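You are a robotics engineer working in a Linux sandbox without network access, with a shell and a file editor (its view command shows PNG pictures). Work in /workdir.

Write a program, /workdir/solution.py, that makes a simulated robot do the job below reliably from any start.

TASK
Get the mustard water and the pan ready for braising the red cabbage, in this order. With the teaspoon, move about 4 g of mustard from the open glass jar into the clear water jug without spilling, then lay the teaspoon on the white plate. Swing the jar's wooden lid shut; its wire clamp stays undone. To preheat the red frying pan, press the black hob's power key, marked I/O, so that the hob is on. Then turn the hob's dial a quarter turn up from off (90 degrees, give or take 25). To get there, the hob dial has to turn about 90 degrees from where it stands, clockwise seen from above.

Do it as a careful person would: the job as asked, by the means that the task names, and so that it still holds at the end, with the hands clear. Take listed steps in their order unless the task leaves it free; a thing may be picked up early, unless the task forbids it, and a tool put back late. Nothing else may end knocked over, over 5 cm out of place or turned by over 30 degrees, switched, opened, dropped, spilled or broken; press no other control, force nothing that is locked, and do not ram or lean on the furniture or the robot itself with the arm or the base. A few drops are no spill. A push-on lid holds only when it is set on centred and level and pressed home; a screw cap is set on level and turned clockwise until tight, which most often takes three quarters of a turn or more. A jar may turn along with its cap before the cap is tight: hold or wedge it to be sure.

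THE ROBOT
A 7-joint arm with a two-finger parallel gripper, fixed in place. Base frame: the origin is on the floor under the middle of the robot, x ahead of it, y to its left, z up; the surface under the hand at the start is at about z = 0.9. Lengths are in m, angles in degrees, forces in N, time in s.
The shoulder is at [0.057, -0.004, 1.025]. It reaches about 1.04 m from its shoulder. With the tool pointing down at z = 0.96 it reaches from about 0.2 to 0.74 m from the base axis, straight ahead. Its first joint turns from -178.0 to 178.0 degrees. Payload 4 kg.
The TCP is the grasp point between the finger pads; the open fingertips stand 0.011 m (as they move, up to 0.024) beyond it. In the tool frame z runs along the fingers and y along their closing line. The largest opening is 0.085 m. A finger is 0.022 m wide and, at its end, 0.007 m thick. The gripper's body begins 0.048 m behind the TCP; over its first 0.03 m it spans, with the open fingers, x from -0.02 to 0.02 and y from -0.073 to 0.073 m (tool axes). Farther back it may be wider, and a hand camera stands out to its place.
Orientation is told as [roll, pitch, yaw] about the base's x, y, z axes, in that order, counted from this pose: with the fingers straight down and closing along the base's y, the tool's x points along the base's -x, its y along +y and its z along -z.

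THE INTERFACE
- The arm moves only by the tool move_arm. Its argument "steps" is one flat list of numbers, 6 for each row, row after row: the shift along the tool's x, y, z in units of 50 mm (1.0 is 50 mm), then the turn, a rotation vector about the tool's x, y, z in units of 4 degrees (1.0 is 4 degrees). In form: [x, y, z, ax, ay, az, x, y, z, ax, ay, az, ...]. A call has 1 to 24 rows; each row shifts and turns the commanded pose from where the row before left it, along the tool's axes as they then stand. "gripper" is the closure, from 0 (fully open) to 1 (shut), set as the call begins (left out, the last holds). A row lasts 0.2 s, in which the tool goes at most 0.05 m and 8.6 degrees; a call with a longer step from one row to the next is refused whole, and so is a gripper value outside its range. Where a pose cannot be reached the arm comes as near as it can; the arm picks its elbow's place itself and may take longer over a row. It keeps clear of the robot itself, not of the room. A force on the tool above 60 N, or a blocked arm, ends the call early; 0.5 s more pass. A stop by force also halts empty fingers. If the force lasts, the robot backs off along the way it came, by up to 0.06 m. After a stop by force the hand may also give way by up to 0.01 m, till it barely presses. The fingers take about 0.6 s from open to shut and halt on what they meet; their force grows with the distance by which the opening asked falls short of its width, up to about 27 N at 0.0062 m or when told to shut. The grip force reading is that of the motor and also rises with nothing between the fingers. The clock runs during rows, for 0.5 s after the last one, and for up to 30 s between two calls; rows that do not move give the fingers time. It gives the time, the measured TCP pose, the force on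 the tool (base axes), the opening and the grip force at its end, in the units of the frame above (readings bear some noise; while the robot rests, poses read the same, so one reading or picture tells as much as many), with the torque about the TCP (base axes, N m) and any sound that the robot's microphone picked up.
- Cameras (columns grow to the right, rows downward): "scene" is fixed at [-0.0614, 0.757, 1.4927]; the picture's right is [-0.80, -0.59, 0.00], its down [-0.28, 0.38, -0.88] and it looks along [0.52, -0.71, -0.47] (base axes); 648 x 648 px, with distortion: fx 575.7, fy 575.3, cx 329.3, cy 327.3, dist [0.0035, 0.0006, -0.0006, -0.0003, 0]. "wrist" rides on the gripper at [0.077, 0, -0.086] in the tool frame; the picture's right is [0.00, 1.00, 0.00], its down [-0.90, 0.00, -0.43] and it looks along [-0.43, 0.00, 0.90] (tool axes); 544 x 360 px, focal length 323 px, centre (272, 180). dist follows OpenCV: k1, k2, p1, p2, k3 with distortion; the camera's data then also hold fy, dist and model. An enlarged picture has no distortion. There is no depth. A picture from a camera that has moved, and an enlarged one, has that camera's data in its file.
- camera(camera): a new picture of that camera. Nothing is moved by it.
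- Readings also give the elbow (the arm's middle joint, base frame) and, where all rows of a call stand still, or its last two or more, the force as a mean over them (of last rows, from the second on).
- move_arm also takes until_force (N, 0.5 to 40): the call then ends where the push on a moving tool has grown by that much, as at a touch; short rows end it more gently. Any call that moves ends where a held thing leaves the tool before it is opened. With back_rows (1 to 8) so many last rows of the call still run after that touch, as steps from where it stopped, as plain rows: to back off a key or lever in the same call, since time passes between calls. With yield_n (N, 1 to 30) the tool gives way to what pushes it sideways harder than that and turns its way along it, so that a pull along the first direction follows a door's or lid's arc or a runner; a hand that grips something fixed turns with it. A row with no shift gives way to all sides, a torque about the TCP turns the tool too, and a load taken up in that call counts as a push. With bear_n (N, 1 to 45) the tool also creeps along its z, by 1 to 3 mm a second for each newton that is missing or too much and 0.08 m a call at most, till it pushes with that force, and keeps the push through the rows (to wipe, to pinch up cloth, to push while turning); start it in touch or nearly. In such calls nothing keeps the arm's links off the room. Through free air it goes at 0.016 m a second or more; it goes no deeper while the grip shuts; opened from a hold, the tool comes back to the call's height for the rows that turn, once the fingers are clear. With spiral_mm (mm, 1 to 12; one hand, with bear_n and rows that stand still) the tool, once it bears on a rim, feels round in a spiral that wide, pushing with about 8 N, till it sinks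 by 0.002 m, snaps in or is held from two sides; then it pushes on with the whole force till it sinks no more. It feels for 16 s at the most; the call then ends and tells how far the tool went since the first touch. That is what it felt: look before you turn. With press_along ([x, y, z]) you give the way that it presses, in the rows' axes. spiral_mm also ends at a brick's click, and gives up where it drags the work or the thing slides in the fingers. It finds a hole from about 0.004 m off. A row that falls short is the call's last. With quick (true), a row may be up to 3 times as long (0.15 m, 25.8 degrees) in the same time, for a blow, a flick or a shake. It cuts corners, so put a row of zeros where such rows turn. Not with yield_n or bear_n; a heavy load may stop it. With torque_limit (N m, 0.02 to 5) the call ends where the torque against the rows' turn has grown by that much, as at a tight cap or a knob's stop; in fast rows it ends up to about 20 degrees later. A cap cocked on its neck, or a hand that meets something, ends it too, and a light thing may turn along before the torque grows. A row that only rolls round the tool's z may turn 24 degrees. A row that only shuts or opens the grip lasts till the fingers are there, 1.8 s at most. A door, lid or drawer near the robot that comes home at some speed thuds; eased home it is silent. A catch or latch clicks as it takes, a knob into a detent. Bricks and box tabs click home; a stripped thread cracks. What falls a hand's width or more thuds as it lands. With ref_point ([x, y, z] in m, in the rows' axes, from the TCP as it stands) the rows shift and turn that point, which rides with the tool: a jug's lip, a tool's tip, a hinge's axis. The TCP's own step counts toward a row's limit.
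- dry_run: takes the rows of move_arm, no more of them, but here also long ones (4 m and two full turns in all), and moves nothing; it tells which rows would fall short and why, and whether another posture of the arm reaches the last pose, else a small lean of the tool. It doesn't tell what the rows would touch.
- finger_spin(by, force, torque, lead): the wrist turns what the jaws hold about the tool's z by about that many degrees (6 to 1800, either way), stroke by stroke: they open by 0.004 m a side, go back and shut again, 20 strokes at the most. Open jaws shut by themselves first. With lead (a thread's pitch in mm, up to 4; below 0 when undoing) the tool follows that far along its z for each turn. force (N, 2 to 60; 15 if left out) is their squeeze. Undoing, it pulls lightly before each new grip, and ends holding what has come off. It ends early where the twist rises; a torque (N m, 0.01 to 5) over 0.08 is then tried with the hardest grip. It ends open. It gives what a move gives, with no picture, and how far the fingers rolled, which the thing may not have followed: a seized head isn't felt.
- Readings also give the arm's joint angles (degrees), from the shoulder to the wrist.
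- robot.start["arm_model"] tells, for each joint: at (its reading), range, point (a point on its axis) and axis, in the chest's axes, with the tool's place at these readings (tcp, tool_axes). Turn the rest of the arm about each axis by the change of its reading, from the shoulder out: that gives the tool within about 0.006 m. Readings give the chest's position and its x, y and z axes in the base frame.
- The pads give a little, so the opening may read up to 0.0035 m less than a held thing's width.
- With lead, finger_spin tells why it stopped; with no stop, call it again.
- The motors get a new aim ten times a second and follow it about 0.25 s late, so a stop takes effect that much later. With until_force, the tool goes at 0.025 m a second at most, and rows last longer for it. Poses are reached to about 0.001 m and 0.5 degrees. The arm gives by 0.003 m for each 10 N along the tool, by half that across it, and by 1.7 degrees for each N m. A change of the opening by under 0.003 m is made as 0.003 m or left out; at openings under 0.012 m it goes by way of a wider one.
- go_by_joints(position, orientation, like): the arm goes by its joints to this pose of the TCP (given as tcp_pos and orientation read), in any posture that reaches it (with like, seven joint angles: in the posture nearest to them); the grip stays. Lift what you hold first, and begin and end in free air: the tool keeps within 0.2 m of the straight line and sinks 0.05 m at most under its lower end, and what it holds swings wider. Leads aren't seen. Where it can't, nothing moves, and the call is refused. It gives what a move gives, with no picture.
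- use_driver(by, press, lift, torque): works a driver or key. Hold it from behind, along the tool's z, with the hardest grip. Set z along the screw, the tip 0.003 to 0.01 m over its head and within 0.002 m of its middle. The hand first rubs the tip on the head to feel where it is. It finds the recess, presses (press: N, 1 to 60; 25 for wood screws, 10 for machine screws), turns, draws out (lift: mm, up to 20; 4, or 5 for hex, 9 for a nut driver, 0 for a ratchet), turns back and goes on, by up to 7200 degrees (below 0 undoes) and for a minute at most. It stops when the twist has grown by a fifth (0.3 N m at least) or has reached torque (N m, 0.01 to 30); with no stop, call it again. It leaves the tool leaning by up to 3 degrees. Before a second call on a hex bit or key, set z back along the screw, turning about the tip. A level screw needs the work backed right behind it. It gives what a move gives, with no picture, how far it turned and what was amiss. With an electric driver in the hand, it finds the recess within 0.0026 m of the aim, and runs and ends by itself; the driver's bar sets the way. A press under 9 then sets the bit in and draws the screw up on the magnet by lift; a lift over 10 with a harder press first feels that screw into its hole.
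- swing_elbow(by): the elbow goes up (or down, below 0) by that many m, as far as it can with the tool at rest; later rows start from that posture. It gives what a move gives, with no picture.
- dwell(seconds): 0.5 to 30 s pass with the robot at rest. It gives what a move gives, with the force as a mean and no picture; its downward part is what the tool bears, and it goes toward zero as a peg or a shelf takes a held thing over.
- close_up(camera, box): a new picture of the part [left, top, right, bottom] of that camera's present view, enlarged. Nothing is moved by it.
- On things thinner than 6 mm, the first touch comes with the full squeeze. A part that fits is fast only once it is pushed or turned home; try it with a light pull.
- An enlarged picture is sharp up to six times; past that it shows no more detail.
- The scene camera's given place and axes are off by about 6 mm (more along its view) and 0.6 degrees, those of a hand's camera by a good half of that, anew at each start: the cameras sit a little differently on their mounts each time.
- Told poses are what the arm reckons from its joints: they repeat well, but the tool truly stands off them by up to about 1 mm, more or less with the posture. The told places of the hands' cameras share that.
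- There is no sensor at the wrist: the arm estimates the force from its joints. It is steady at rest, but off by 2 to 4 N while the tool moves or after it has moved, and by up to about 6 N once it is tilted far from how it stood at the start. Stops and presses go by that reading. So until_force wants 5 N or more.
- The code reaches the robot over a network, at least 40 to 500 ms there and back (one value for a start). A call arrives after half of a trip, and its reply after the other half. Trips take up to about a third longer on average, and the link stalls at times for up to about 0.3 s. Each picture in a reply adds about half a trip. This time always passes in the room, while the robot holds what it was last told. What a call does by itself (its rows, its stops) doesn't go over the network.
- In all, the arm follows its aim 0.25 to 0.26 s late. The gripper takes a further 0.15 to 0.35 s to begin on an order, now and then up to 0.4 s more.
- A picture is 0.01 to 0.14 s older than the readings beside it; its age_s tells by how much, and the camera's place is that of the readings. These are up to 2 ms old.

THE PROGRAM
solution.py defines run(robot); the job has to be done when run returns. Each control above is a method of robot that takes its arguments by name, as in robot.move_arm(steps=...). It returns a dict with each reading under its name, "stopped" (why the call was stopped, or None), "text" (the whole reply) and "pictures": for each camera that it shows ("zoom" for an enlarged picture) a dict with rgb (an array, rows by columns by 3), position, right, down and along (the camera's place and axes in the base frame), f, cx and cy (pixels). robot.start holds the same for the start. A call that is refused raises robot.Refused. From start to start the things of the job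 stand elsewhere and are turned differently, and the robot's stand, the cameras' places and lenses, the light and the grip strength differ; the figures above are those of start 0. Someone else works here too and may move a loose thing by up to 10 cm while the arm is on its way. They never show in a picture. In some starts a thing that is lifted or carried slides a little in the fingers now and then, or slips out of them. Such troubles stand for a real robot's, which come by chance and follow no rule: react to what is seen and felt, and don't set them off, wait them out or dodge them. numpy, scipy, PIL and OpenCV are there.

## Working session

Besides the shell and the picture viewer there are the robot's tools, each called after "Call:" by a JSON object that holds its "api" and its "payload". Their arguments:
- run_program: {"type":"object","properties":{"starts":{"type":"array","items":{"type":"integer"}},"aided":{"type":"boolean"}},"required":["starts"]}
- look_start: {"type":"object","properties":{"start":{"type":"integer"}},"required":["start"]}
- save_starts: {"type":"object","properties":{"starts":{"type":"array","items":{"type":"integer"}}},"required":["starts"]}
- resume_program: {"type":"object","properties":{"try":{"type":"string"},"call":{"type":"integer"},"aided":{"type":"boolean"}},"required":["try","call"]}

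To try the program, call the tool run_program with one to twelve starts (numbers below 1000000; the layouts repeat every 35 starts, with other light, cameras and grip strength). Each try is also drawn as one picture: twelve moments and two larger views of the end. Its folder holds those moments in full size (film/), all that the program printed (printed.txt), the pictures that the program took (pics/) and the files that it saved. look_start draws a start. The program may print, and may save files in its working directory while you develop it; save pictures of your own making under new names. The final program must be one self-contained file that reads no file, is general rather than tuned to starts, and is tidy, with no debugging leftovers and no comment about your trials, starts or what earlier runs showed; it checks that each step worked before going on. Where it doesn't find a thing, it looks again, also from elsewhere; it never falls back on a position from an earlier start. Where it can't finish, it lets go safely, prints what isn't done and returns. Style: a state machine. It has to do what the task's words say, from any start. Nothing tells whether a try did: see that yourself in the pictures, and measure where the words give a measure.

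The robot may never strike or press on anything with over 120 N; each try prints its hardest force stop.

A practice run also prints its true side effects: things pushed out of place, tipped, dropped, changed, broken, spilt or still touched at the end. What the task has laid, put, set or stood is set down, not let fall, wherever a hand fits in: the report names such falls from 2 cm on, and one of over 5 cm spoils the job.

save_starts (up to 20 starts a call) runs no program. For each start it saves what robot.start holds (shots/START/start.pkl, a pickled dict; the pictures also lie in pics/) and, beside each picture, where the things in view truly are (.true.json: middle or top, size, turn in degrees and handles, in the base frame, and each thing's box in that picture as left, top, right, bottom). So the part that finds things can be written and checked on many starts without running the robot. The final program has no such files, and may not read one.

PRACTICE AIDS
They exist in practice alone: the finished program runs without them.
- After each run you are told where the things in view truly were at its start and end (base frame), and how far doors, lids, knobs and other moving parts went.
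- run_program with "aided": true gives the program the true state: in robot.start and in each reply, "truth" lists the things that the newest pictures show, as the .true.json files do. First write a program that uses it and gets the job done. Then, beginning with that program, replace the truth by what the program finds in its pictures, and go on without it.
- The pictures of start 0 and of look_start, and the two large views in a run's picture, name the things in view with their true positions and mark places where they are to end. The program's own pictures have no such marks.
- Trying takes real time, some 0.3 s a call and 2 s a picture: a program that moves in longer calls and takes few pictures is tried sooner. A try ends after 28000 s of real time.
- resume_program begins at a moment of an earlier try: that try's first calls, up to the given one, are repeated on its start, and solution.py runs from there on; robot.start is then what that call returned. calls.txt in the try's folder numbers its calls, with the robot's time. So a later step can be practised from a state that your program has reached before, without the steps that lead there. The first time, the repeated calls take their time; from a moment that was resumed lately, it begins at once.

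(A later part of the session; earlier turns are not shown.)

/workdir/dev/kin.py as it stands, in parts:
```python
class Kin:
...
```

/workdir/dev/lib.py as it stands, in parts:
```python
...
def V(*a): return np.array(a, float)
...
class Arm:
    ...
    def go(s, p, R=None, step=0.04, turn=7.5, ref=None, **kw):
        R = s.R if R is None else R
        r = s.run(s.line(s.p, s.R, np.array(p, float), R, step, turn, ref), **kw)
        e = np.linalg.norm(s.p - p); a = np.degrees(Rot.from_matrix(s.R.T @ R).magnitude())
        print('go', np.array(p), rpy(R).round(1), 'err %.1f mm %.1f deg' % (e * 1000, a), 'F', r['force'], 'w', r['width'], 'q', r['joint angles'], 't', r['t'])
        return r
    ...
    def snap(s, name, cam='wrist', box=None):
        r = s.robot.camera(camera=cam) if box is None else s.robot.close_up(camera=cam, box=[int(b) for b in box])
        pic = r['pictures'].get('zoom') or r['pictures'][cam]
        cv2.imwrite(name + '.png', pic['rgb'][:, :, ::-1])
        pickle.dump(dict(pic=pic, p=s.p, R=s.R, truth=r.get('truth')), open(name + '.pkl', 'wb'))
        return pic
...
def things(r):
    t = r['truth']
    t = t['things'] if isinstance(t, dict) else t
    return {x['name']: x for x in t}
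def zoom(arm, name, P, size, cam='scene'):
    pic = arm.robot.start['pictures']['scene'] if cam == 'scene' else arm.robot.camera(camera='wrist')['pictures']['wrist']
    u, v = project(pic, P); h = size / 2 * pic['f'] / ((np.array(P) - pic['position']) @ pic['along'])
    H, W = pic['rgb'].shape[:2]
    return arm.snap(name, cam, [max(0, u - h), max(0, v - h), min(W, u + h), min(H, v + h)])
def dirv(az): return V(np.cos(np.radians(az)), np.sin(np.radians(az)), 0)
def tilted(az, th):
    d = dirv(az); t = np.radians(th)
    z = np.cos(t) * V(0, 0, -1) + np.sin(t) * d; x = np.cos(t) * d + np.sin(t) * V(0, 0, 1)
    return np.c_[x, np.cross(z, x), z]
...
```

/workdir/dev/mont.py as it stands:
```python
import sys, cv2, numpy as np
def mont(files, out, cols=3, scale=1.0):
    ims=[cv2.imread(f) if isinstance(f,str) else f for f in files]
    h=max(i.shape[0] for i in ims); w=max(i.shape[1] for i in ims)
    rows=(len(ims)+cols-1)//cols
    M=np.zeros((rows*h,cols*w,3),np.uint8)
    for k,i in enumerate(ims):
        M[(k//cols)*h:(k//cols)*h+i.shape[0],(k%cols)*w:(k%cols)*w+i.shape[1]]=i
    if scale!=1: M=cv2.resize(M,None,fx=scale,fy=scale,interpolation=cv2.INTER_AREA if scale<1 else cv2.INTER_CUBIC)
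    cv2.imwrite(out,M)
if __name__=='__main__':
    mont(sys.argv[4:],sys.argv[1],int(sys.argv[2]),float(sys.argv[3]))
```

View /workdir/view/a.png

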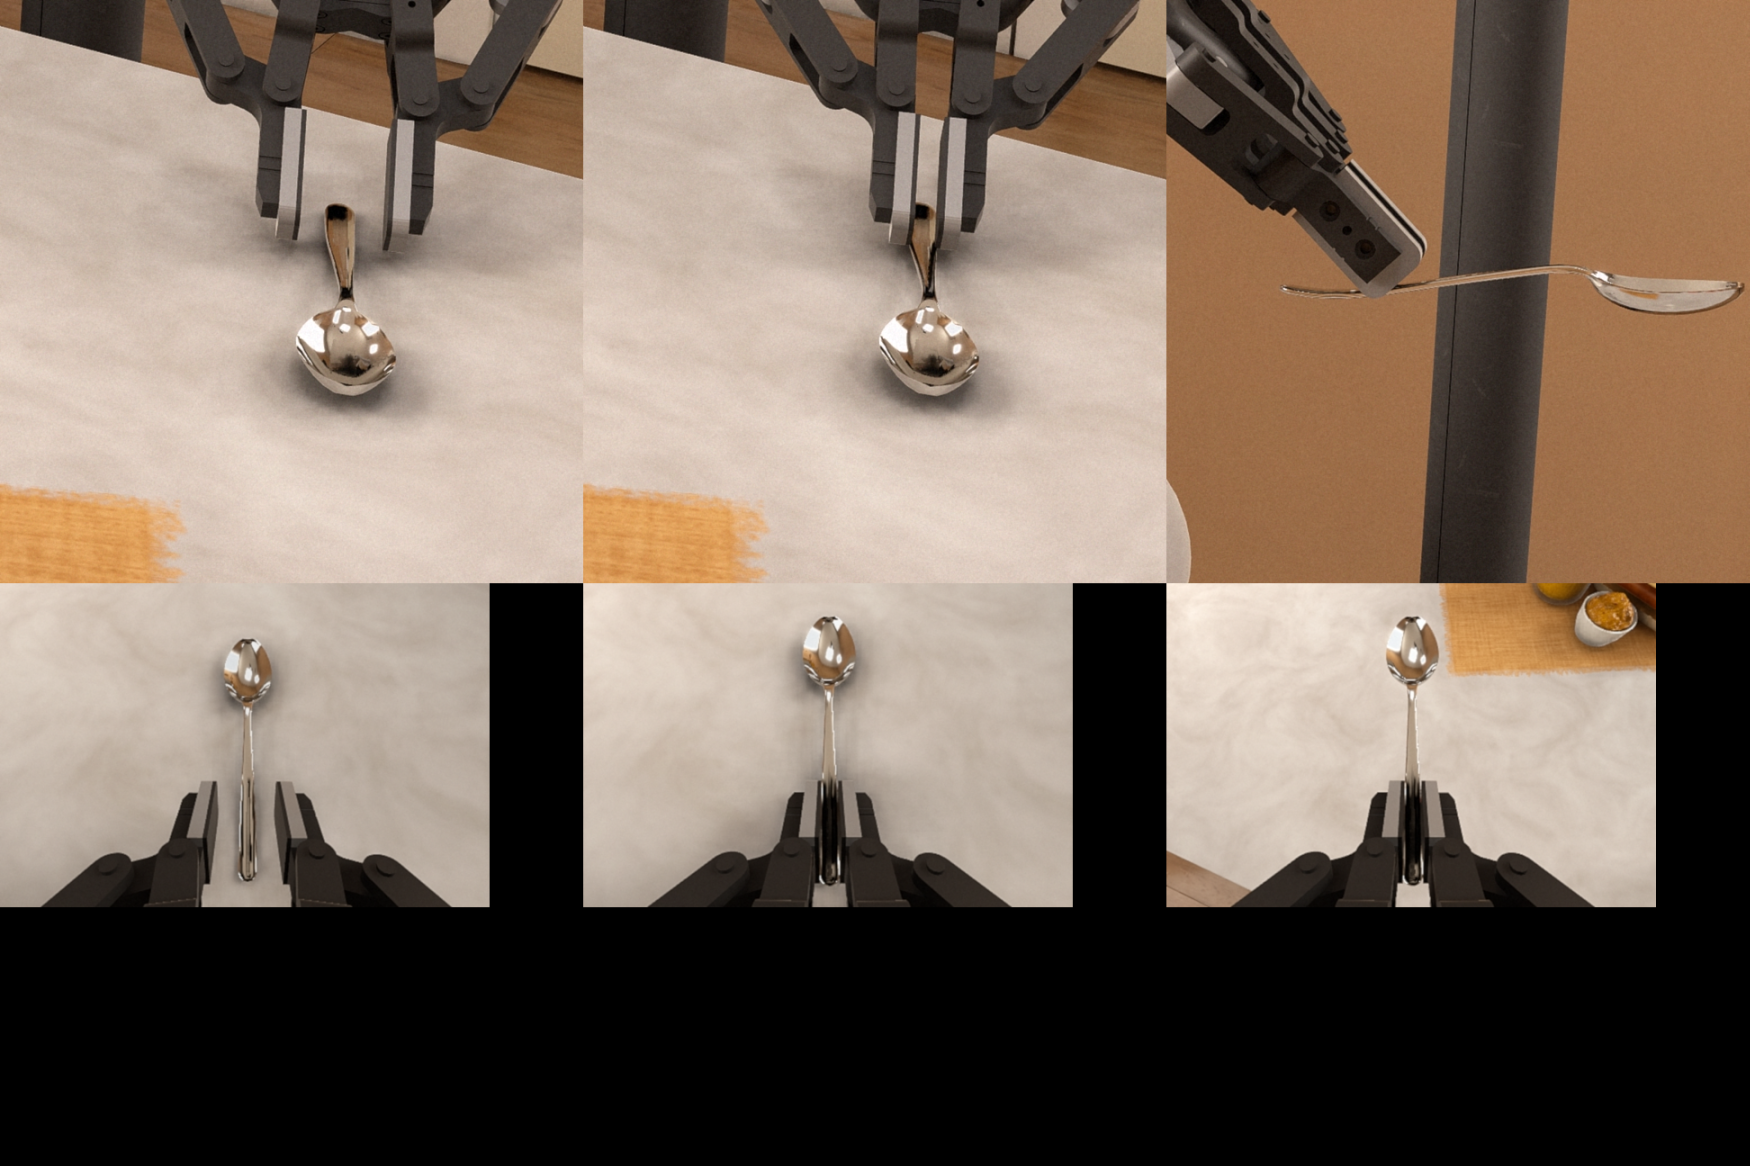

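```bash
cd /workdir; cat runs/003_start1/calls.txt; cat > dev/e3.py <<'E'
def run(robot):
    a = Arm(robot); K = Kin(robot.start)
    print(robot.start.keys())
    jar = V(0.6477, 0.360, 1.013); jug = V(0.32, 0.128, 1.045) - 0.0265 * dirv(-171)
    R = tilted(22, 45)
    bowl = R.T @ (V(0.329, 0.428, 1.061) + 0.048 * dirv(22) - V(0.2834, 0.4092, 1.077))
    print('bowl', bowl)
    def put(b, az, pitch, roll=0, **kw):
        R = tilted(az, 45 - pitch)
        R = Rot.from_rotvec(np.radians(roll) * (R @ V(np.sqrt(.5), 0, np.sqrt(.5)))).as_matrix() @ R
        return a.go(b - R @ bowl, R, ref=bowl, **kw)
    def look(n, P, size=0.12):
        r = robot.camera(camera='wrist'); print(n, things(r).get('teaspoon'))
        a.snap('w' + n, 'wrist', [272 - 90, 10, 272 + 90, 130])
        zoom(a, 's' + n, P, size)
    az = 20
    put(jar + V(0, 0, 0.08), az, 0)
    put(jar + V(0, 0, 0.03), az, 35)
    look('0', jar)
    put(jar + V(0, 0, -0.02), az, 35, step=0.008)
    look('1', jar)
    put(jar + V(0, 0, 0.002), az, 10, step=0.005, turn=3)
    look('2', jar)
    put(jar + V(0, 0, 0.04), az, 0, step=0.008, turn=3)
    look('3', jar + V(0,0,0.03))
    put(jar + V(0, 0, 0.08), az, 0, step=0.008, turn=3)
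    put(jug + V(0, 0, 0.05), -50, 0, step=0.015, turn=3)
    look('4', jug, 0.2)
    for k, pitch in enumerate((30, 60, 80)):
        put(jug + V(0, 0, -0.01), -50, pitch, step=0.015, turn=5)
        robot.dwell(seconds=2)
        look(str(5 + k), jug - V(0,0,0.05), 0.25)
E
cat dev/lib.py dev/kin.py dev/e3.py > solution.py
```

```text
1 13.5 s go_by_joints
2 13.6 s camera
3 16.1 s move_arm
4 17.2 s move_arm
5 17.3 s camera
6 17.4 s close_up
7 19.4 s move_arm
8 20.2 s move_arm
9 20.3 s close_up
10 22.6 s move_arm
11 22.7 s close_up
12 22.9 s camera
13 24.6 s move_arm
14 24.7 s camera
15 24.9 s camera
16 25.1 s close_up
17 29.8 s move_arm
18 29.9 s camera
19 30.1 s close_up
```

Call:
{"api": "resume_program", "payload": {"try": "003_start1", "call": 15, "aided": true}}

```text
start 1: the program ran to its end; ended at 64 s after 38 calls; force stops 0; side effects: teaspoon is still touched; picture: runs/004_start1/film.png
truly, at the start (base frame, m): teaspoon middle [0.329, 0.429, 0.907], turned 22.0 degrees; clip-top mustard jar middle [0.65, 0.351, 0.957], turned -76.0 degrees; water jug middle [0.32, 0.128, 0.972], turned -171.0 degrees; side plate middle [0.38, -0.205, 0.91], turned -172.0 degrees; wooden jar lid middle [0.67, 0.272, 1.022], turned to 125.0 degrees (shut 0.0, open 125.0); hob power key middle [0.587, -0.145, 0.952], slid to -0.0 (shut 0.0, open 0.002); hob dial middle [0.587, -0.335, 0.965], turned to 0.0 degrees (shut 0.0, open 235.0); heap of mustard middle [0.595, 0.294, 0.927]
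truly, at the end (base frame, m): teaspoon middle [0.34, 0.14, 1.082], turned -50.0 degrees; clip-top mustard jar middle [0.65, 0.351, 0.957], turned -75.0 degrees; water jug middle [0.32, 0.128, 0.972], turned -171.0 degrees; side plate middle [0.38, -0.205, 0.91], turned -172.0 degrees; wooden jar lid middle [0.671, 0.273, 1.022], turned to 125.0 degrees (shut 0.0, open 125.0); hob power key middle [0.587, -0.145, 0.952], slid to -0.0 (shut 0.0, open 0.002); hob dial middle [0.587, -0.335, 0.965], turned to 0.0 degrees (shut 0.0, open 235.0); heap of mustard middle [0.604, 0.305, 0.927]; little mustard dish middle [0.605, 0.305, 0.919], turned 45.0 degrees; frankfurter sausage middle [0.65, 0.247, 0.927]; hot dog bun middle [0.656, 0.24, 0.931]; silicone turner middle [0.647, -0.015, 0.908], turned 180.0 degrees; wire clamp lever middle [0.636, 0.402, 1.017], turned to 152.3 degrees (shut 0.0, open 155.0); wire clamp loop middle [0.633, 0.413, 1.005], turned to 235.0 degrees (shut 0.0, open 235.0); wire clamp bow middle [0.629, 0.427, 1.006], slid to -0.0 (shut 0.0, open 0.009); burlap cloth middle [0.664, 0.329, 0.901], its own corners [[0.467, 0.436, 0.901], [0.617, 0.109, 0.901], [0.862, 0.222, 0.901], [0.715, 0.55, 0.901]], 100% lying open
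truly, parts that move: wooden jar lid turns from 0 (shut) to 125 (open) degrees: 125 at the start, 125 to 125 on the way, 125 at the end; hob power key slides from 0 (shut) to 2 (open) mm: -0 at the start, -0 to -0 on the way, -0 at the end; hob dial turns from 0 (shut) to 235 (open) degrees: 0 at the start, 0 to 0 on the way, 0 at the end; wire clamp bow slides from 0 (shut) to 9 (open) mm: -0 at the start, -0 to -0 on the way, -0 at the end; wire clamp loop turns from 0 (shut) to 235 (open) degrees: 235 at the start, 235 to 235 on the way, 235 at the end; wire clamp lever turns from 0 (shut) to 155 (open) degrees: 155 at the start, 152.3 to 155 on the way, 152.3 at the end
.029, 0.014], 'yaw': 20.0, 'tilt': 35, 'foot_top_z': [1.022, 1.114], 'handles': [[0.594, 0.341, 1.079]]}
go [0.5815 0.3355 1.0619] [   0.   10. -160.] err 0.9 mm 0.1 deg F [0.7, -0.7, 2.3] w 0.0084 q [36.8, 37.0, 6.9, 51.9, -2.3, 81.5, -11.5] t 31.5
1 {'name': 'teaspoon', 'centre': [0.61, 0.346, 1.019], 'size': [0.14, 0.029, 0.014], 'yaw': 20.0, 'tilt': 35, 'foot_top_z': [0.973, 1.065], 'handles': [[0.595, 0.34, 1.03]]}
go [0.5604 0.3278 1.0477] [   0.   35. -160.] err 0.5 mm 0.3 deg F [1.7, -1.3, -0.4] w 0.0084 q [47.4, 18.8, 12.1, 94.4, 10.6, 33.6, -24.0] t 35.2
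2 {'name': 'teaspoon', 'centre': [0.603, 0.343, 1.021], 'size': [0.14, 0.029, 0.014], 'yaw': 20.0, 'tilt': 9, 'foot_top_z': [1.003, 1.039], 'handles': [[0.585, 0.336, 1.024]]}
go [0.5564 0.3264 1.069 ] [   0.   45. -160.] err 0.7 mm 0.3 deg F [1.5, -3.1, -0.4] w 0.0084 q [56.8, 14.7, 20.4, 103.3, 22.8, 21.5, -36.8] t 37.8
3 {'name': 'teaspoon', 'centre': [0.603, 0.343, 1.05], 'size': [0.14, 0.029, 0.014], 'yaw': 20.0, 'tilt': 1, 'foot_top_z': [1.042, 1.057], 'handles': [[0.585, 0.337, 1.049]]}
go [0.5564 0.3264 1.109 ] [   0.   45. -160.] err 0.9 mm 0.4 deg F [1.7, -3.1, -1.0] w 0.0084 q [55.8, 12.3, 18.6, 98.2, 20.6, 28.8, -33.7] t 40.1
go [0.2833 0.2065 1.111 ] [  0.  45. 130.] err 0.5 mm 0.6 deg F [2.2, -2.0, -0.1] w 0.0084 q [95.6, 12.3, 22.9, 98.1, 31.9, 96.7, -126.1] t 48.1
4 {'name': 'teaspoon', 'centre': [0.315, 0.169, 1.092], 'size': [0.14, 0.029, 0.014], 'yaw': -51.0, 'tilt': 1, 'foot_top_z': [1.085, 1.1], 'handles': [[0.302, 0.184, 1.092]]}
go [0.2969 0.1904 1.0975] [  0.  15. 130.] err 0.3 mm 0.0 deg F [1.1, -0.1, 0.0] w 0.0084 q [82.9, -0.6, 29.5, 99.4, 14.9, 84.8, -105.2] t 50.9
5 {'name': 'teaspoon', 'centre': [0.318, 0.165, 1.057], 'size': [0.14, 0.029, 0.014], 'yaw': -50.0, 'tilt': 29, 'foot_top_z': [1.017, 1.098], 'handles': [[0.308, 0.178, 1.067]]}
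go [0.3235 0.1586 1.1273] [ -0. -15. 130.] err 0.5 mm 0.3 deg F [-0.7, 2.1, 0.6] w 0.0084 q [65.0, 1.6, 50.3, 92.5, -14.7, 93.1, -64.3] t 55.8
6 {'name': 'teaspoon', 'centre': [0.33, 0.151, 1.075], 'size': [0.14, 0.029, 0.014], 'yaw': -51.0, 'tilt': 59, 'foot_top_z': [1.012, 1.139], 'handles': [[0.323, 0.159, 1.092]]}
go [0.3452 0.1328 1.1336] [  0. -35. 130.] err 0.9 mm 0.4 deg F [-0.7, 1.6, 0.3] w 0.0084 q [43.6, 16.9, 60.2, 88.3, -34.7, 112.4, -35.5] t 60.6
7 {'name': 'teaspoon', 'centre': [0.34, 0.14, 1.082], 'size': [0.14, 0.029, 0.014], 'yaw': -50.0, 'tilt': 80, 'foot_top_z': [1.012, 1.152], 'handles': [[0.337, 0.143, 1.101]]}
```

```bash
cd /workdir; R=runs/004_start1; python3 dev/mont.py view/a.png 4 0.75 $R/s{0,1,2,3,4,5,6,7}.png;  python3 dev/mont.py view/b.png 4 0.8 $R/w{0,1,2,3,4,5,6,7}.png
```

```text
(no output)
```

View /workdir/view/a.png

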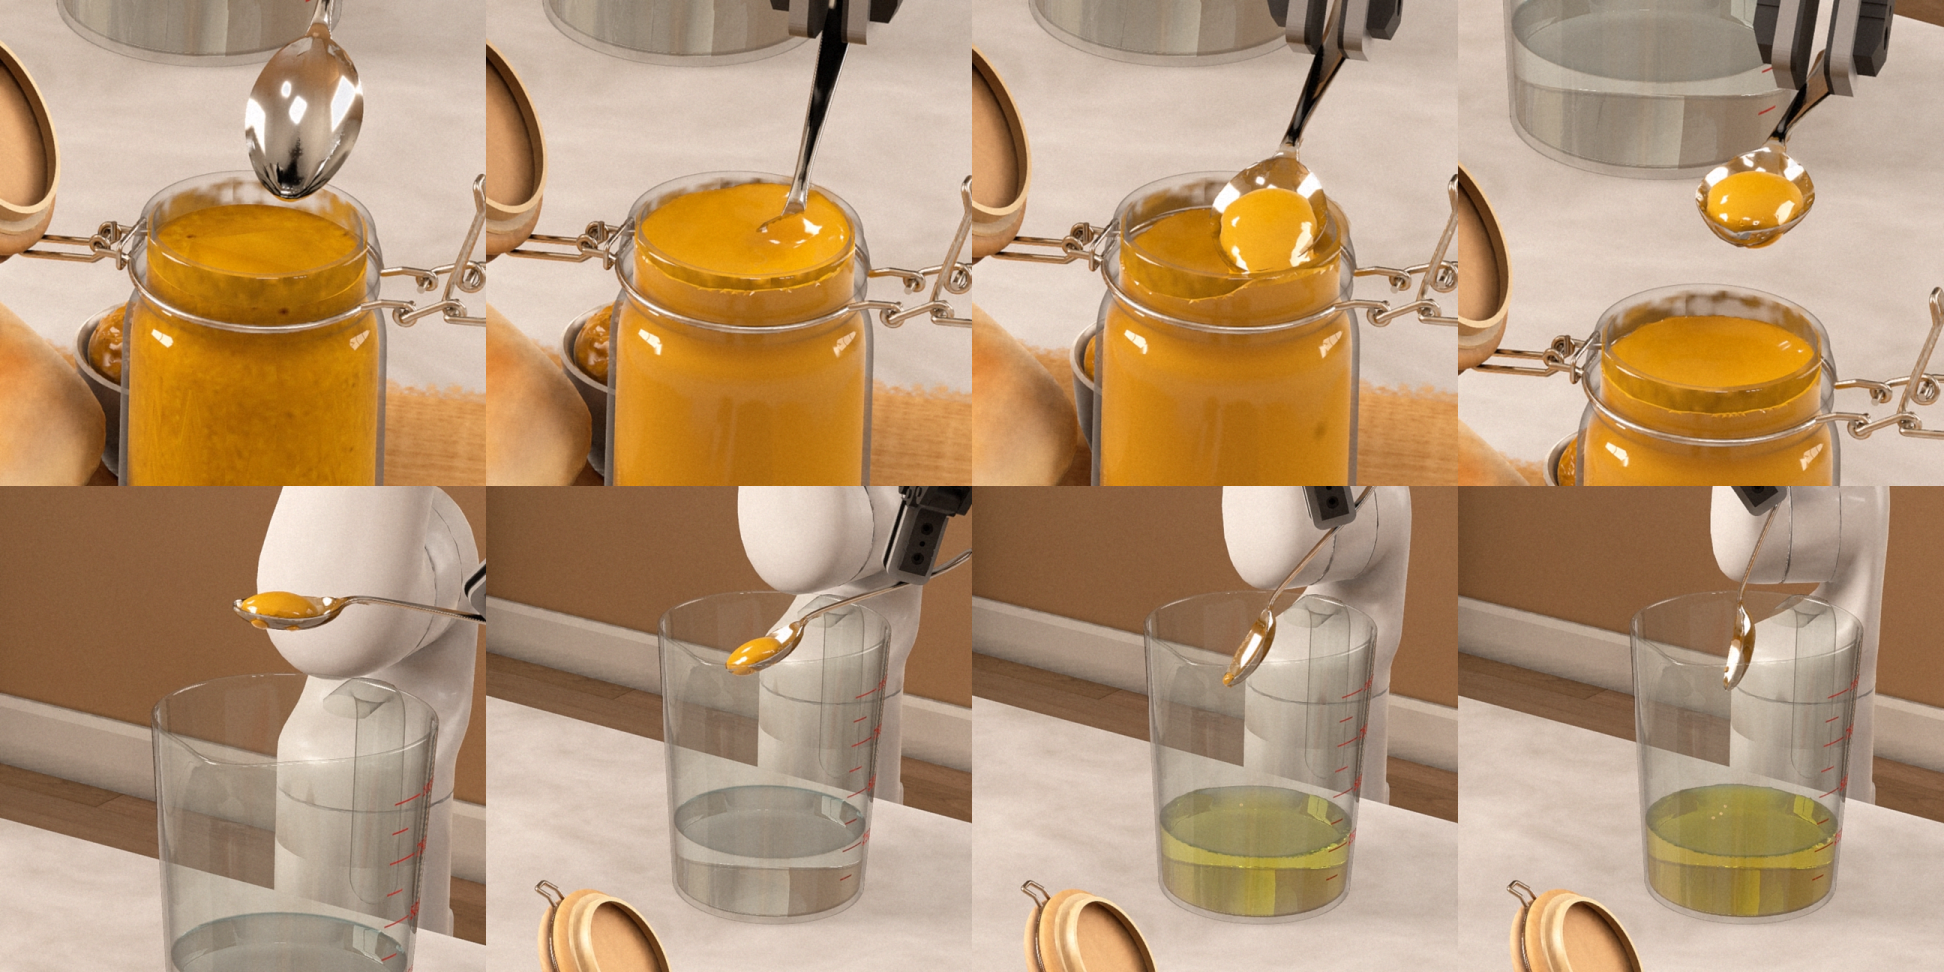

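View /workdir/view/b.png

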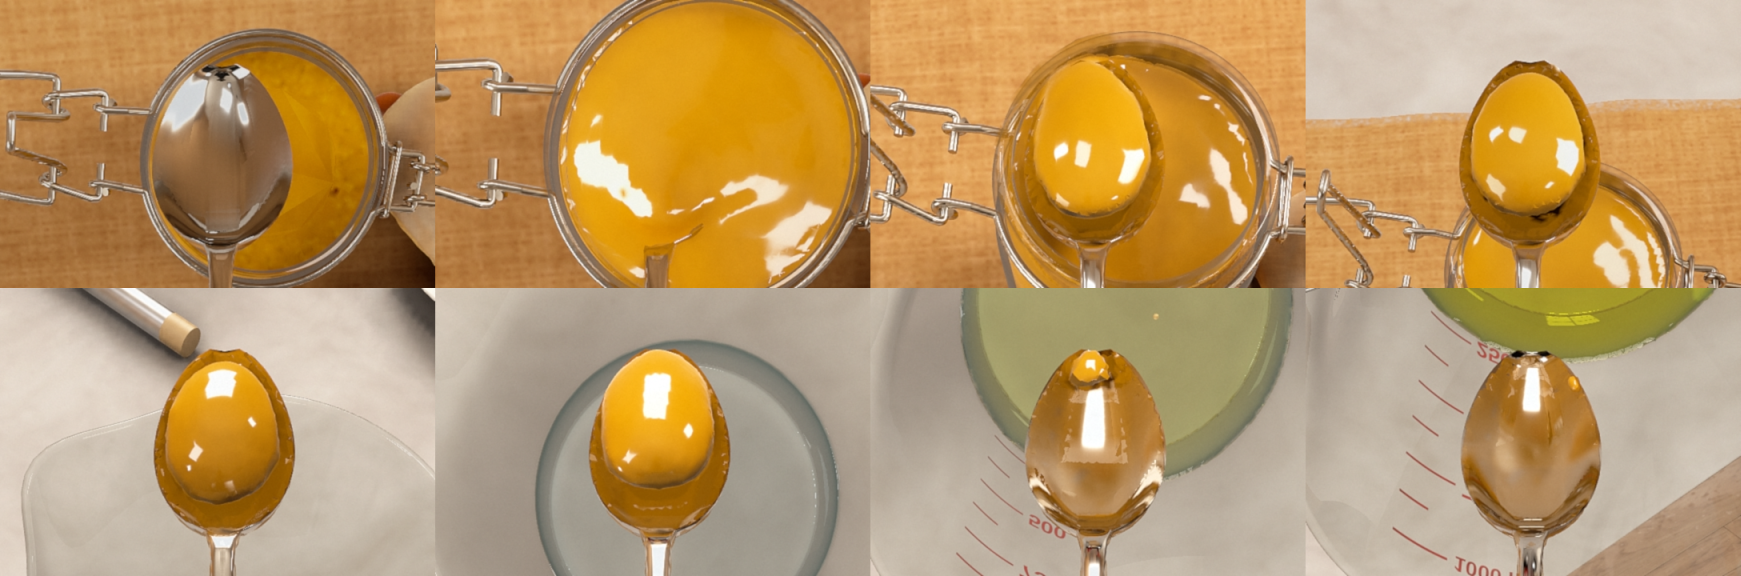

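```bash
cd /workdir; python3 - <<'E'
import pickle
d=pickle.load(open('runs/004_start1/s7.pkl','rb'))
for t in d['truth']: print(t)
E
cat runs/004_start1/calls.txt | tr '\n' ';'
```

```text
{'name': 'teaspoon', 'centre': [0.34, 0.14, 1.082], 'size': [0.14, 0.029, 0.014], 'yaw': -50.0, 'tilt': 80, 'foot_top_z': [1.012, 1.152], 'handles': [[0.337, 0.143, 1.101]]}
{'name': 'clip-top mustard jar', 'centre': [0.65, 0.351, 0.957], 'size': [0.084, 0.065, 0.112], 'yaw': -75.0, 'tilt': 0, 'foot_top_z': [0.901, 1.013]}
{'name': 'water jug', 'centre': [0.32, 0.128, 0.972], 'size': [0.173, 0.12, 0.145], 'yaw': -171.0, 'tilt': 0, 'foot_top_z': [0.9, 1.045], 'handles': [[0.24, 0.115, 0.98]]}
{'name': 'side plate', 'centre': [0.38, -0.205, 0.91], 'size': [0.2, 0.197, 0.02], 'yaw': -172.0, 'tilt': 0, 'foot_top_z': [0.9, 0.92]}
{'name': 'wooden jar lid', 'centre': [0.671, 0.273, 1.022], 'handles': [[0.673, 0.265, 1.031]], 'moves': 'turns', 'axis': [0.97, 0.26, 0.0], 'pivot': [0.661, 0.311, 1.001], 'now': 125.0, 'shut_open': [0.0, 125.0]}
{'name': 'hob power key', 'centre': [0.587, -0.145, 0.952], 'handles': [[0.587, -0.145, 0.953]], 'moves': 'slides', 'axis': [0.0, 0.0, -1.0], 'now': -0.0, 'shut_open': [0.0, 0.002]}
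{'name': 'hob dial', 'centre': [0.587, -0.335, 0.965], 'handles': [[0.587, -0.335, 0.969]], 'moves': 'turns', 'axis': [0.0, 0.0, -1.0], 'pivot': [0.587, -0.335, 0.953], 'now': 0.0, 'shut_open': [0.0, 235.0]}
{'name': 'heap of mustard', 'centre': [0.604, 0.305, 0.927], 'corners': [[0.618, 0.284, 0.931], [0.622, 0.322, 0.927], [0.587, 0.323, 0.937], [0.583, 0.292, 0.931]], 'top_z': 0.957}
{'name': 'little mustard dish', 'centre': [0.605, 0.305, 0.919], 'size': [0.06, 0.06, 0.035], 'yaw': 45.0, 'tilt': 0, 'foot_top_z': [0.901, 0.936]}
{'name': 'frankfurter sausage', 'centre': [0.65, 0.247, 0.927], 'corners': [[0.69, 0.314, 0.926], [0.678, 0.32, 0.926], [0.61, 0.18, 0.926], [0.622, 0.174, 0.927]], 'top_z': 0.937}
{'name': 'hot dog bun', 'centre': [0.656, 0.24, 0.931], 'corners': [[0.703, 0.296, 0.91], [0.667, 0.316, 0.945], [0.604, 0.186, 0.945], [0.642, 0.167, 0.917]], 'top_z': 0.964}
{'name': 'silicone turner', 'centre': [0.647, -0.015, 0.908], 'size': [0.325, 0.068, 0.016], 'yaw': 180.0, 'tilt': 0, 'foot_top_z': [0.9, 0.916], 'handles': [[0.575, -0.015, 0.908]]}
{'name': 'wire clamp lever', 'centre': [0.636, 0.402, 1.017], 'handles': [[0.635, 0.406, 1.032]], 'moves': 'turns', 'axis': [0.97, 0.26, 0.0], 'pivot': [0.639, 0.39, 1.001], 'now': 152.3, 'shut_open': [0.0, 155.0]}
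{'name': 'wire clamp loop', 'centre': [0.633, 0.413, 1.005], 'handles': [[0.628, 0.432, 1.006]], 'moves': 'turns', 'axis': [-0.97, -0.26, 0.0], 'pivot': [0.636, 0.402, 1.004], 'now': 235.0, 'shut_open': [0.0, 235.0]}
{'name': 'wire clamp bow', 'centre': [0.629, 0.427, 1.006], 'moves': 'slides', 'axis': [-0.26, 0.96, 0.05], 'now': -0.0, 'shut_open': [0.0, 0.009]}
{'name': 'burlap cloth', 'centre': [0.664, 0.329, 0.901], 'corners': [[0.862, 0.222, 0.901], [0.715, 0.55, 0.901], [0.467, 0.436, 0.901], [0.617, 0.109, 0.901]], 'top_z': 0.902, 'own_corners': [[0.467, 0.436, 0.901], [0.617, 0.109, 0.901], [0.862, 0.222, 0.901], [0.715, 0.55, 0.901]], 'lies_open': 1.0}
1 13.5 s go_by_joints;2 13.6 s camera;3 16.1 s move_arm;4 17.2 s move_arm;5 17.3 s camera;6 17.4 s close_up;7 19.4 s move_arm;8 20.2 s move_arm;9 20.3 s close_up;10 22.6 s move_arm;11 22.7 s close_up;12 22.9 s camera;13 24.6 s move_arm;14 24.7 s camera;15 24.9 s camera;16 27.2 s move_arm;17 28.9 s move_arm;18 29.0 s camera;19 29.2 s close_up;20 29.4 s close_up;21 31.5 s move_arm;22 31.6 s camera;23 31.7 s close_up;24 31.9 s close_up;25 35.2 s move_arm;26 35.3 s camera;27 35.5 s close_up;28 35.7 s close_up;29 37.8 s move_arm;30 37.9 s camera;31 38.0 s close_up;32 38.2 s close_up;33 40.1 s move_arm;34 45.5 s move_arm;35 48.1 s move_arm;36 48.2 s camera;37 48.4 s close_up;38 48.6 s close_up;39 50.9 s move_arm;40 53.5 s dwell;41 53.6 s camera;42 53.7 s close_up;43 53.9 s close_up;44 55.8 s move_arm;45 58.4 s dwell;46 58.5 s camera;47 58.7 s close_up;48 58.9 s close_up;49 60.6 s move_arm;50 63.2 s dwell;51 63.3 s camera;52 63.4 s close_up;53 63.6 s close_up;
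```

View /workdir/runs/004_start1/film.png

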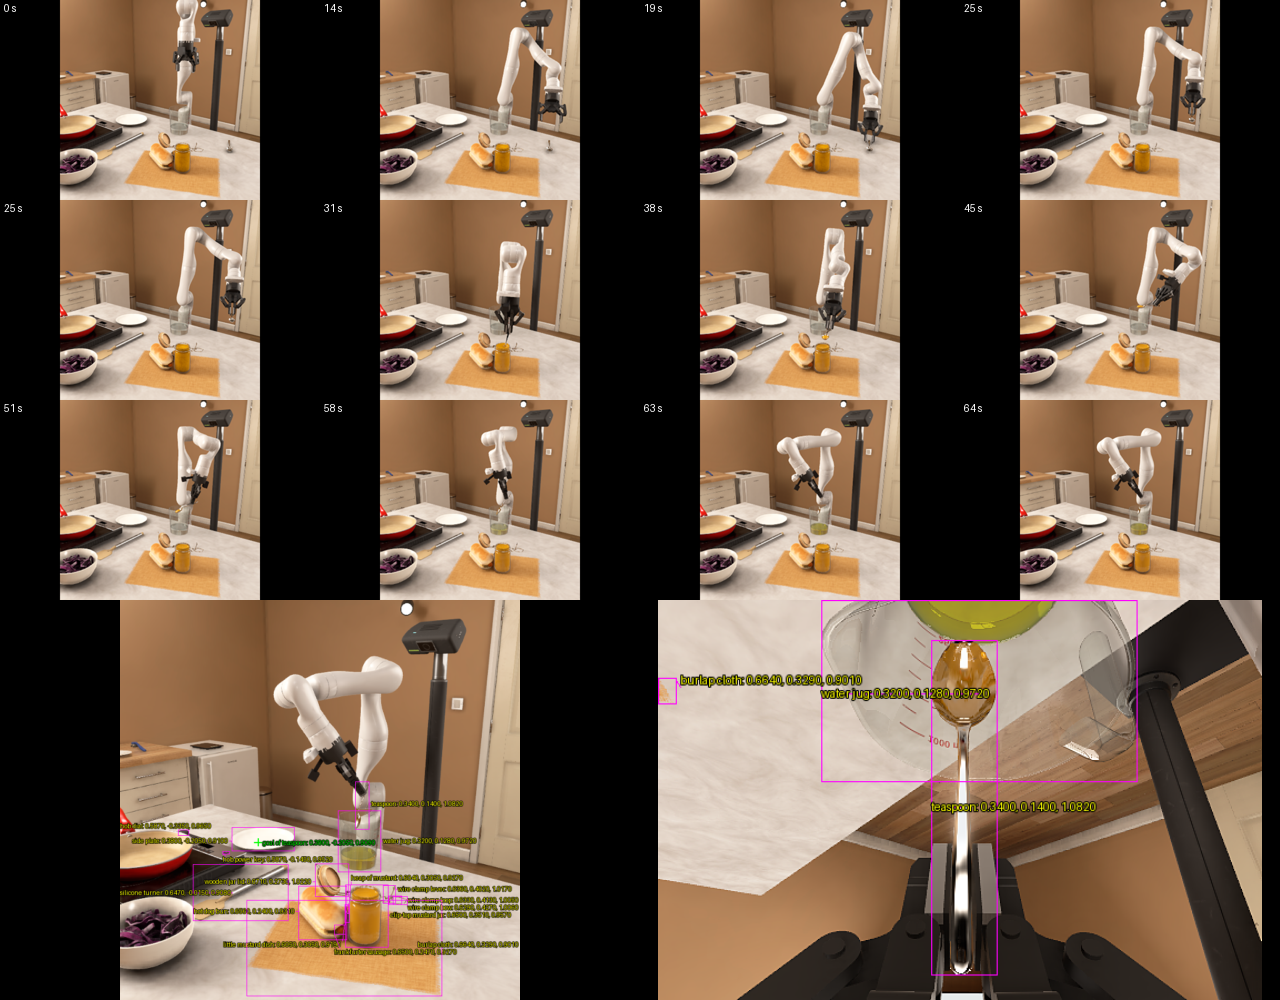

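```bash
cd /workdir; cat > dev/e4.py <<'E'
def run(robot):
    a = Arm(robot)
    R = tilted(22, 45)
    bowl = R.T @ (V(0.329, 0.428, 1.061) + 0.048 * dirv(22) - V(0.2834, 0.4092, 1.077))
    def put(b, az, pitch, roll=0, **kw):
        R = tilted(az, 45 - pitch)
        return a.go(b - R @ bowl, R, ref=bowl, **kw)
    P = V(0.45, 0.55, 0.9)
    put(P + V(0, 0, 0.2), 20, 0, step=0.015)
    put(P + V(0, 0, 0.04), 20, 0, step=0.015)
    put(P + V(0, 0, 0.04), 20, 80, step=0.015)
    robot.dwell(seconds=4)
    zoom(a, 's1', P, 0.08)
    put(P + V(-0.03, 0, 0.1), 20, 45, step=0.015)
    zoom(a, 'w1', P, 0.08, 'wrist')
E
cat dev/lib.py dev/kin.py dev/e4.py > solution.py
```

```text
(no output)
```

Call:
{"api": "resume_program", "payload": {"try": "004_start1", "call": 33, "aided": true}}

```text
start 1: the program crashed; ended at 55 s after 4 calls; force stops 0; side effects: spilled 5 ml or g; teaspoon is still touched; something was spilt; picture: runs/005_start1/film.png
truly, at the start (base frame, m): teaspoon middle [0.329, 0.429, 0.907], turned 22.0 degrees; clip-top mustard jar middle [0.65, 0.351, 0.957], turned -76.0 degrees; water jug middle [0.32, 0.128, 0.972], turned -171.0 degrees; side plate middle [0.38, -0.205, 0.91], turned -172.0 degrees; wooden jar lid middle [0.67, 0.272, 1.022], turned to 125.0 degrees (shut 0.0, open 125.0); hob power key middle [0.587, -0.145, 0.952], slid to -0.0 (shut 0.0, open 0.002); hob dial middle [0.587, -0.335, 0.965], turned to 0.0 degrees (shut 0.0, open 235.0); heap of mustard middle [0.595, 0.294, 0.927]
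truly, at the end (base frame, m): teaspoon middle [0.42, 0.538, 0.977], turned 19.0 degrees; clip-top mustard jar middle [0.649, 0.351, 0.957], turned -75.0 degrees; water jug middle [0.32, 0.128, 0.972], turned -171.0 degrees; side plate middle [0.38, -0.205, 0.91], turned -172.0 degrees; wooden jar lid middle [0.67, 0.273, 1.022], turned to 125.0 degrees (shut 0.0, open 125.0); hob power key middle [0.587, -0.145, 0.952], slid to -0.0 (shut 0.0, open 0.002); hob dial middle [0.587, -0.335, 0.965], turned to 0.0 degrees (shut 0.0, open 235.0); wire clamp bow middle [0.629, 0.427, 1.006], slid to -0.0 (shut 0.0, open 0.009); wire clamp loop middle [0.633, 0.413, 1.005], turned to 235.0 degrees (shut 0.0, open 235.0); wire clamp lever middle [0.636, 0.401, 1.017], turned to 153.0 degrees (shut 0.0, open 155.0); heap of mustard middle [0.588, 0.292, 0.927]; little mustard dish middle [0.587, 0.293, 0.919], turned 144.0 degrees; burlap cloth middle [0.664, 0.329, 0.901], its own corners [[0.467, 0.436, 0.901], [0.617, 0.109, 0.901], [0.862, 0.222, 0.901], [0.715, 0.55, 0.901]], 100% lying open; frankfurter sausage middle [0.65, 0.247, 0.927]; hot dog bun middle [0.656, 0.24, 0.931]
truly, parts that move: wooden jar lid turns from 0 (shut) to 125 (open) degrees: 125 at the start, 125 to 125 on the way, 125 at the end; hob power key slides from 0 (shut) to 2 (open) mm: -0 at the start, -0 to -0 on the way, -0 at the end; hob dial turns from 0 (shut) to 235 (open) degrees: 0 at the start, 0 to 0 on the way, 0 at the end; wire clamp bow slides from 0 (shut) to 9 (open) mm: -0 at the start, -0 to -0 on the way, -0 at the end; wire clamp loop turns from 0 (shut) to 235 (open) degrees: 235 at the start, 235 to 235 on the way, 235 at the end; wire clamp lever turns from 0 (shut)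 to 155 (open) degrees: 155 at the start, 153 to 155 on the way, 153 at the end
go [0.3587 0.5164 1.116 ] [   0.   45. -160.] err 2.1 mm 0.5 deg F [1.4, -3.8, -0.5] w 0.0084 q [91.1, 21.3, 19.2, 84.8, 37.2, 52.8, -72.4] t 44.5
go [0.3587 0.5164 0.956 ] [   0.   45. -160.] err 0.7 mm 0.6 deg F [0.8, -3.8, -0.1] w 0.0084 q [95.8, 32.3, 26.2, 102.1, 49.9, 30.1, -96.3] t 47.3
go [0.449  0.5493 1.0386] [   0.  -35. -160.] err 48.1 mm 28.3 deg F [1.2, 0.6, 0.4] w 0.0084 q [54.5, 61.7, -9.5, 8.1, 4.5, 115.6, -37.6] t 50.0
Traceback (most recent call last):
  File "solution.py", line 127, in run
    zoom(a, 's1', P, 0.08)
    ~~~~^^^^^^^^^^^^^^^^^^
  File "solution.py", line 71, in zoom
    pic = arm.robot.start['pictures']['scene'] if cam == 'scene' else arm.robot.camera(camera='wrist')['pictures']['wrist']
          ~~~~~~~~~~~~~~~~~~~~~~~~~~~^^^^^^^^^
KeyError: 'scene'
```

```bash
cd /workdir; python3 - <<'E'
import pickle
for n in ['003_start1/s3','003_start1/w4','003_start1/s5']+[f'004_start1/{c}{i}' for i in range(8) for c in 'ws']:
    d=pickle.load(open(f'runs/{n}.pkl','rb'))
    T={t['name']:t for t in d['truth']}
    print(n,[(T[k]['centre'],T[k].get('yaw'),T[k].get('tilt')) for k in ('little mustard dish','heap of mustard','clip-top mustard jar') if k in T])
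E
ls runs/004_start1/film; python3 dev/mont.py view/a.png 2 1 runs/005_start1/film/*.png; python3 -c "
import cv2; print(cv2.imread('view/a.png').shape)"
```

```text
003_start1/s3 [([0.595, 0.293, 0.918], -92.0, 0), ([0.595, 0.294, 0.927], None, None), ([0.65, 0.351, 0.957], -76.0, 0)]
003_start1/w4 [([0.595, 0.293, 0.918], -92.0, 0), ([0.595, 0.294, 0.927], None, None), ([0.65, 0.351, 0.957], -76.0, 0)]
003_start1/s5 [([0.595, 0.293, 0.918], -92.0, 0), ([0.595, 0.294, 0.927], None, None), ([0.65, 0.351, 0.957], -76.0, 0)]
004_start1/w0 [([0.595, 0.293, 0.918], -92.0, 0), ([0.595, 0.294, 0.927], None, None), ([0.65, 0.351, 0.957], -76.0, 0)]
004_start1/s0 [([0.595, 0.293, 0.918], -92.0, 0), ([0.595, 0.294, 0.927], None, None), ([0.65, 0.351, 0.957], -76.0, 0)]
004_start1/w1 [([0.595, 0.293, 0.918], -94.0, 0), ([0.595, 0.294, 0.927], None, None), ([0.65, 0.351, 0.957], -76.0, 0)]
004_start1/s1 [([0.595, 0.293, 0.918], -94.0, 0), ([0.595, 0.294, 0.927], None, None), ([0.65, 0.351, 0.957], -76.0, 0)]
004_start1/w2 [([0.595, 0.302, 0.918], 116.0, 0), ([0.595, 0.302, 0.927], None, None), ([0.65, 0.351, 0.957], -75.0, 0)]
004_start1/s2 [([0.596, 0.302, 0.918], 87.0, 0), ([0.595, 0.301, 0.927], None, None), ([0.65, 0.351, 0.957], -75.0, 0)]
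004_start1/w3 [([0.597, 0.301, 0.918], 42.0, 0), ([0.597, 0.301, 0.927], None, None), ([0.65, 0.351, 0.957], -75.0, 0)]
004_start1/s3 [([0.597, 0.3, 0.918], 11.0, 0), ([0.596, 0.3, 0.927], None, None), ([0.65, 0.351, 0.957], -75.0, 0)]
004_start1/w4 [([0.602, 0.302, 0.918], 69.0, 0), ([0.602, 0.302, 0.927], None, None), ([0.65, 0.351, 0.957], -75.0, 0)]
004_start1/s4 [([0.602, 0.301, 0.918], 42.0, 0), ([0.601, 0.301, 0.927], None, None), ([0.65, 0.351, 0.957], -75.0, 0)]
004_start1/w5 [([0.598, 0.303, 0.918], -123.0, 0), ([0.599, 0.304, 0.927], None, None), ([0.65, 0.351, 0.957], -75.0, 0)]
004_start1/s5 [([0.599, 0.305, 0.918], -150.0, 0), ([0.599, 0.305, 0.927], None, None), ([0.65, 0.351, 0.957], -75.0, 0)]
004_start1/w6 [([0.603, 0.308, 0.918], 132.0, 0), ([0.603, 0.307, 0.927], None, None), ([0.65, 0.351, 0.957], -75.0, 0)]
004_start1/s6 [([0.604, 0.307, 0.918], 102.0, 0), ([0.604, 0.307, 0.927], None, None), ([0.65, 0.351, 0.957], -75.0, 0)]
004_start1/w7 [([0.605, 0.305, 0.919], 45.0, 0), ([0.604, 0.305, 0.927], None, None), ([0.65, 0.351, 0.957], -75.0, 0)]
004_start1/s7 [([0.605, 0.305, 0.919], 45.0, 0), ([0.604, 0.305, 0.927], None, None), ([0.65, 0.351, 0.957], -75.0, 0)]
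00_0s.png
01_14s.png
02_19s.png
03_25s.png
04_25s.png
05_31s.png
06_38s.png
07_45s.png
08_51s.png
09_58s.png
10_63s.png
11_64s.png
(2400, 1280, 3)
```

```bash
cd /workdir; cat > dev/e5.py <<'E'
def run(robot):
    a = Arm(robot)
    jar = V(0.650, 0.351, 1.013)
    R = tilted(22, 45)
    bowl = R.T @ (V(0.329, 0.428, 1.061) + 0.048 * dirv(22) - V(0.2834, 0.4092, 1.077))
    def put(b, az, pitch, roll=0, **kw):
        R = tilted(az, 45 - pitch)
        return a.go(b - R @ bowl, R, ref=bowl, **kw)
    def dish(n):
        r = robot.camera(camera='scene'); T = things(r)
        print(n, r.get('t'), [(T[k]['centre'],T[k].get('yaw')) for k in ('little mustard dish','clip-top mustard jar') if k in T])
    az = 20
    put(jar + V(0, 0, 0.08), az, 0); dish('a')
    put(jar + V(0, 0, 0.03), az, 35); dish('b')
    put(jar + V(0, 0, -0.004), az, 35, step=0.008); dish('c')
    robot.dwell(seconds=3); dish('c2')
    put(jar + V(0, 0, -0.012), az, 35, step=0.008); dish('d')
    zoom(a, 's1', jar, 0.12)
    robot.dwell(seconds=3); dish('d2')
    put(jar + V(0, 0, 0.008), az, 15, step=0.005, turn=3); dish('e')
    put(jar + V(0, 0, 0.03), az, 0, step=0.008, turn=3); dish('f')
    zoom(a, 's2', jar, 0.12)
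    a.snap('w2', 'wrist', [272 - 90, 10, 272 + 90, 130])
    for k in range(8):
        robot.dwell(seconds=15); dish(k)
    zoom(a, 's3', jar, 0.12)
    a.snap('w3', 'wrist', [272 - 90, 10, 272 + 90, 130])
E
sed -i "s/pic = arm.robot.start\['pictures'\]\['scene'\] if cam == 'scene' else arm.robot.camera(camera='wrist')\['pictures'\]\['wrist'\]/pic = arm.robot.camera(camera=cam)['pictures'][cam]/" dev/lib.py
cat dev/lib.py dev/kin.py dev/e5.py > solution.py
```

```text
(no output)
```

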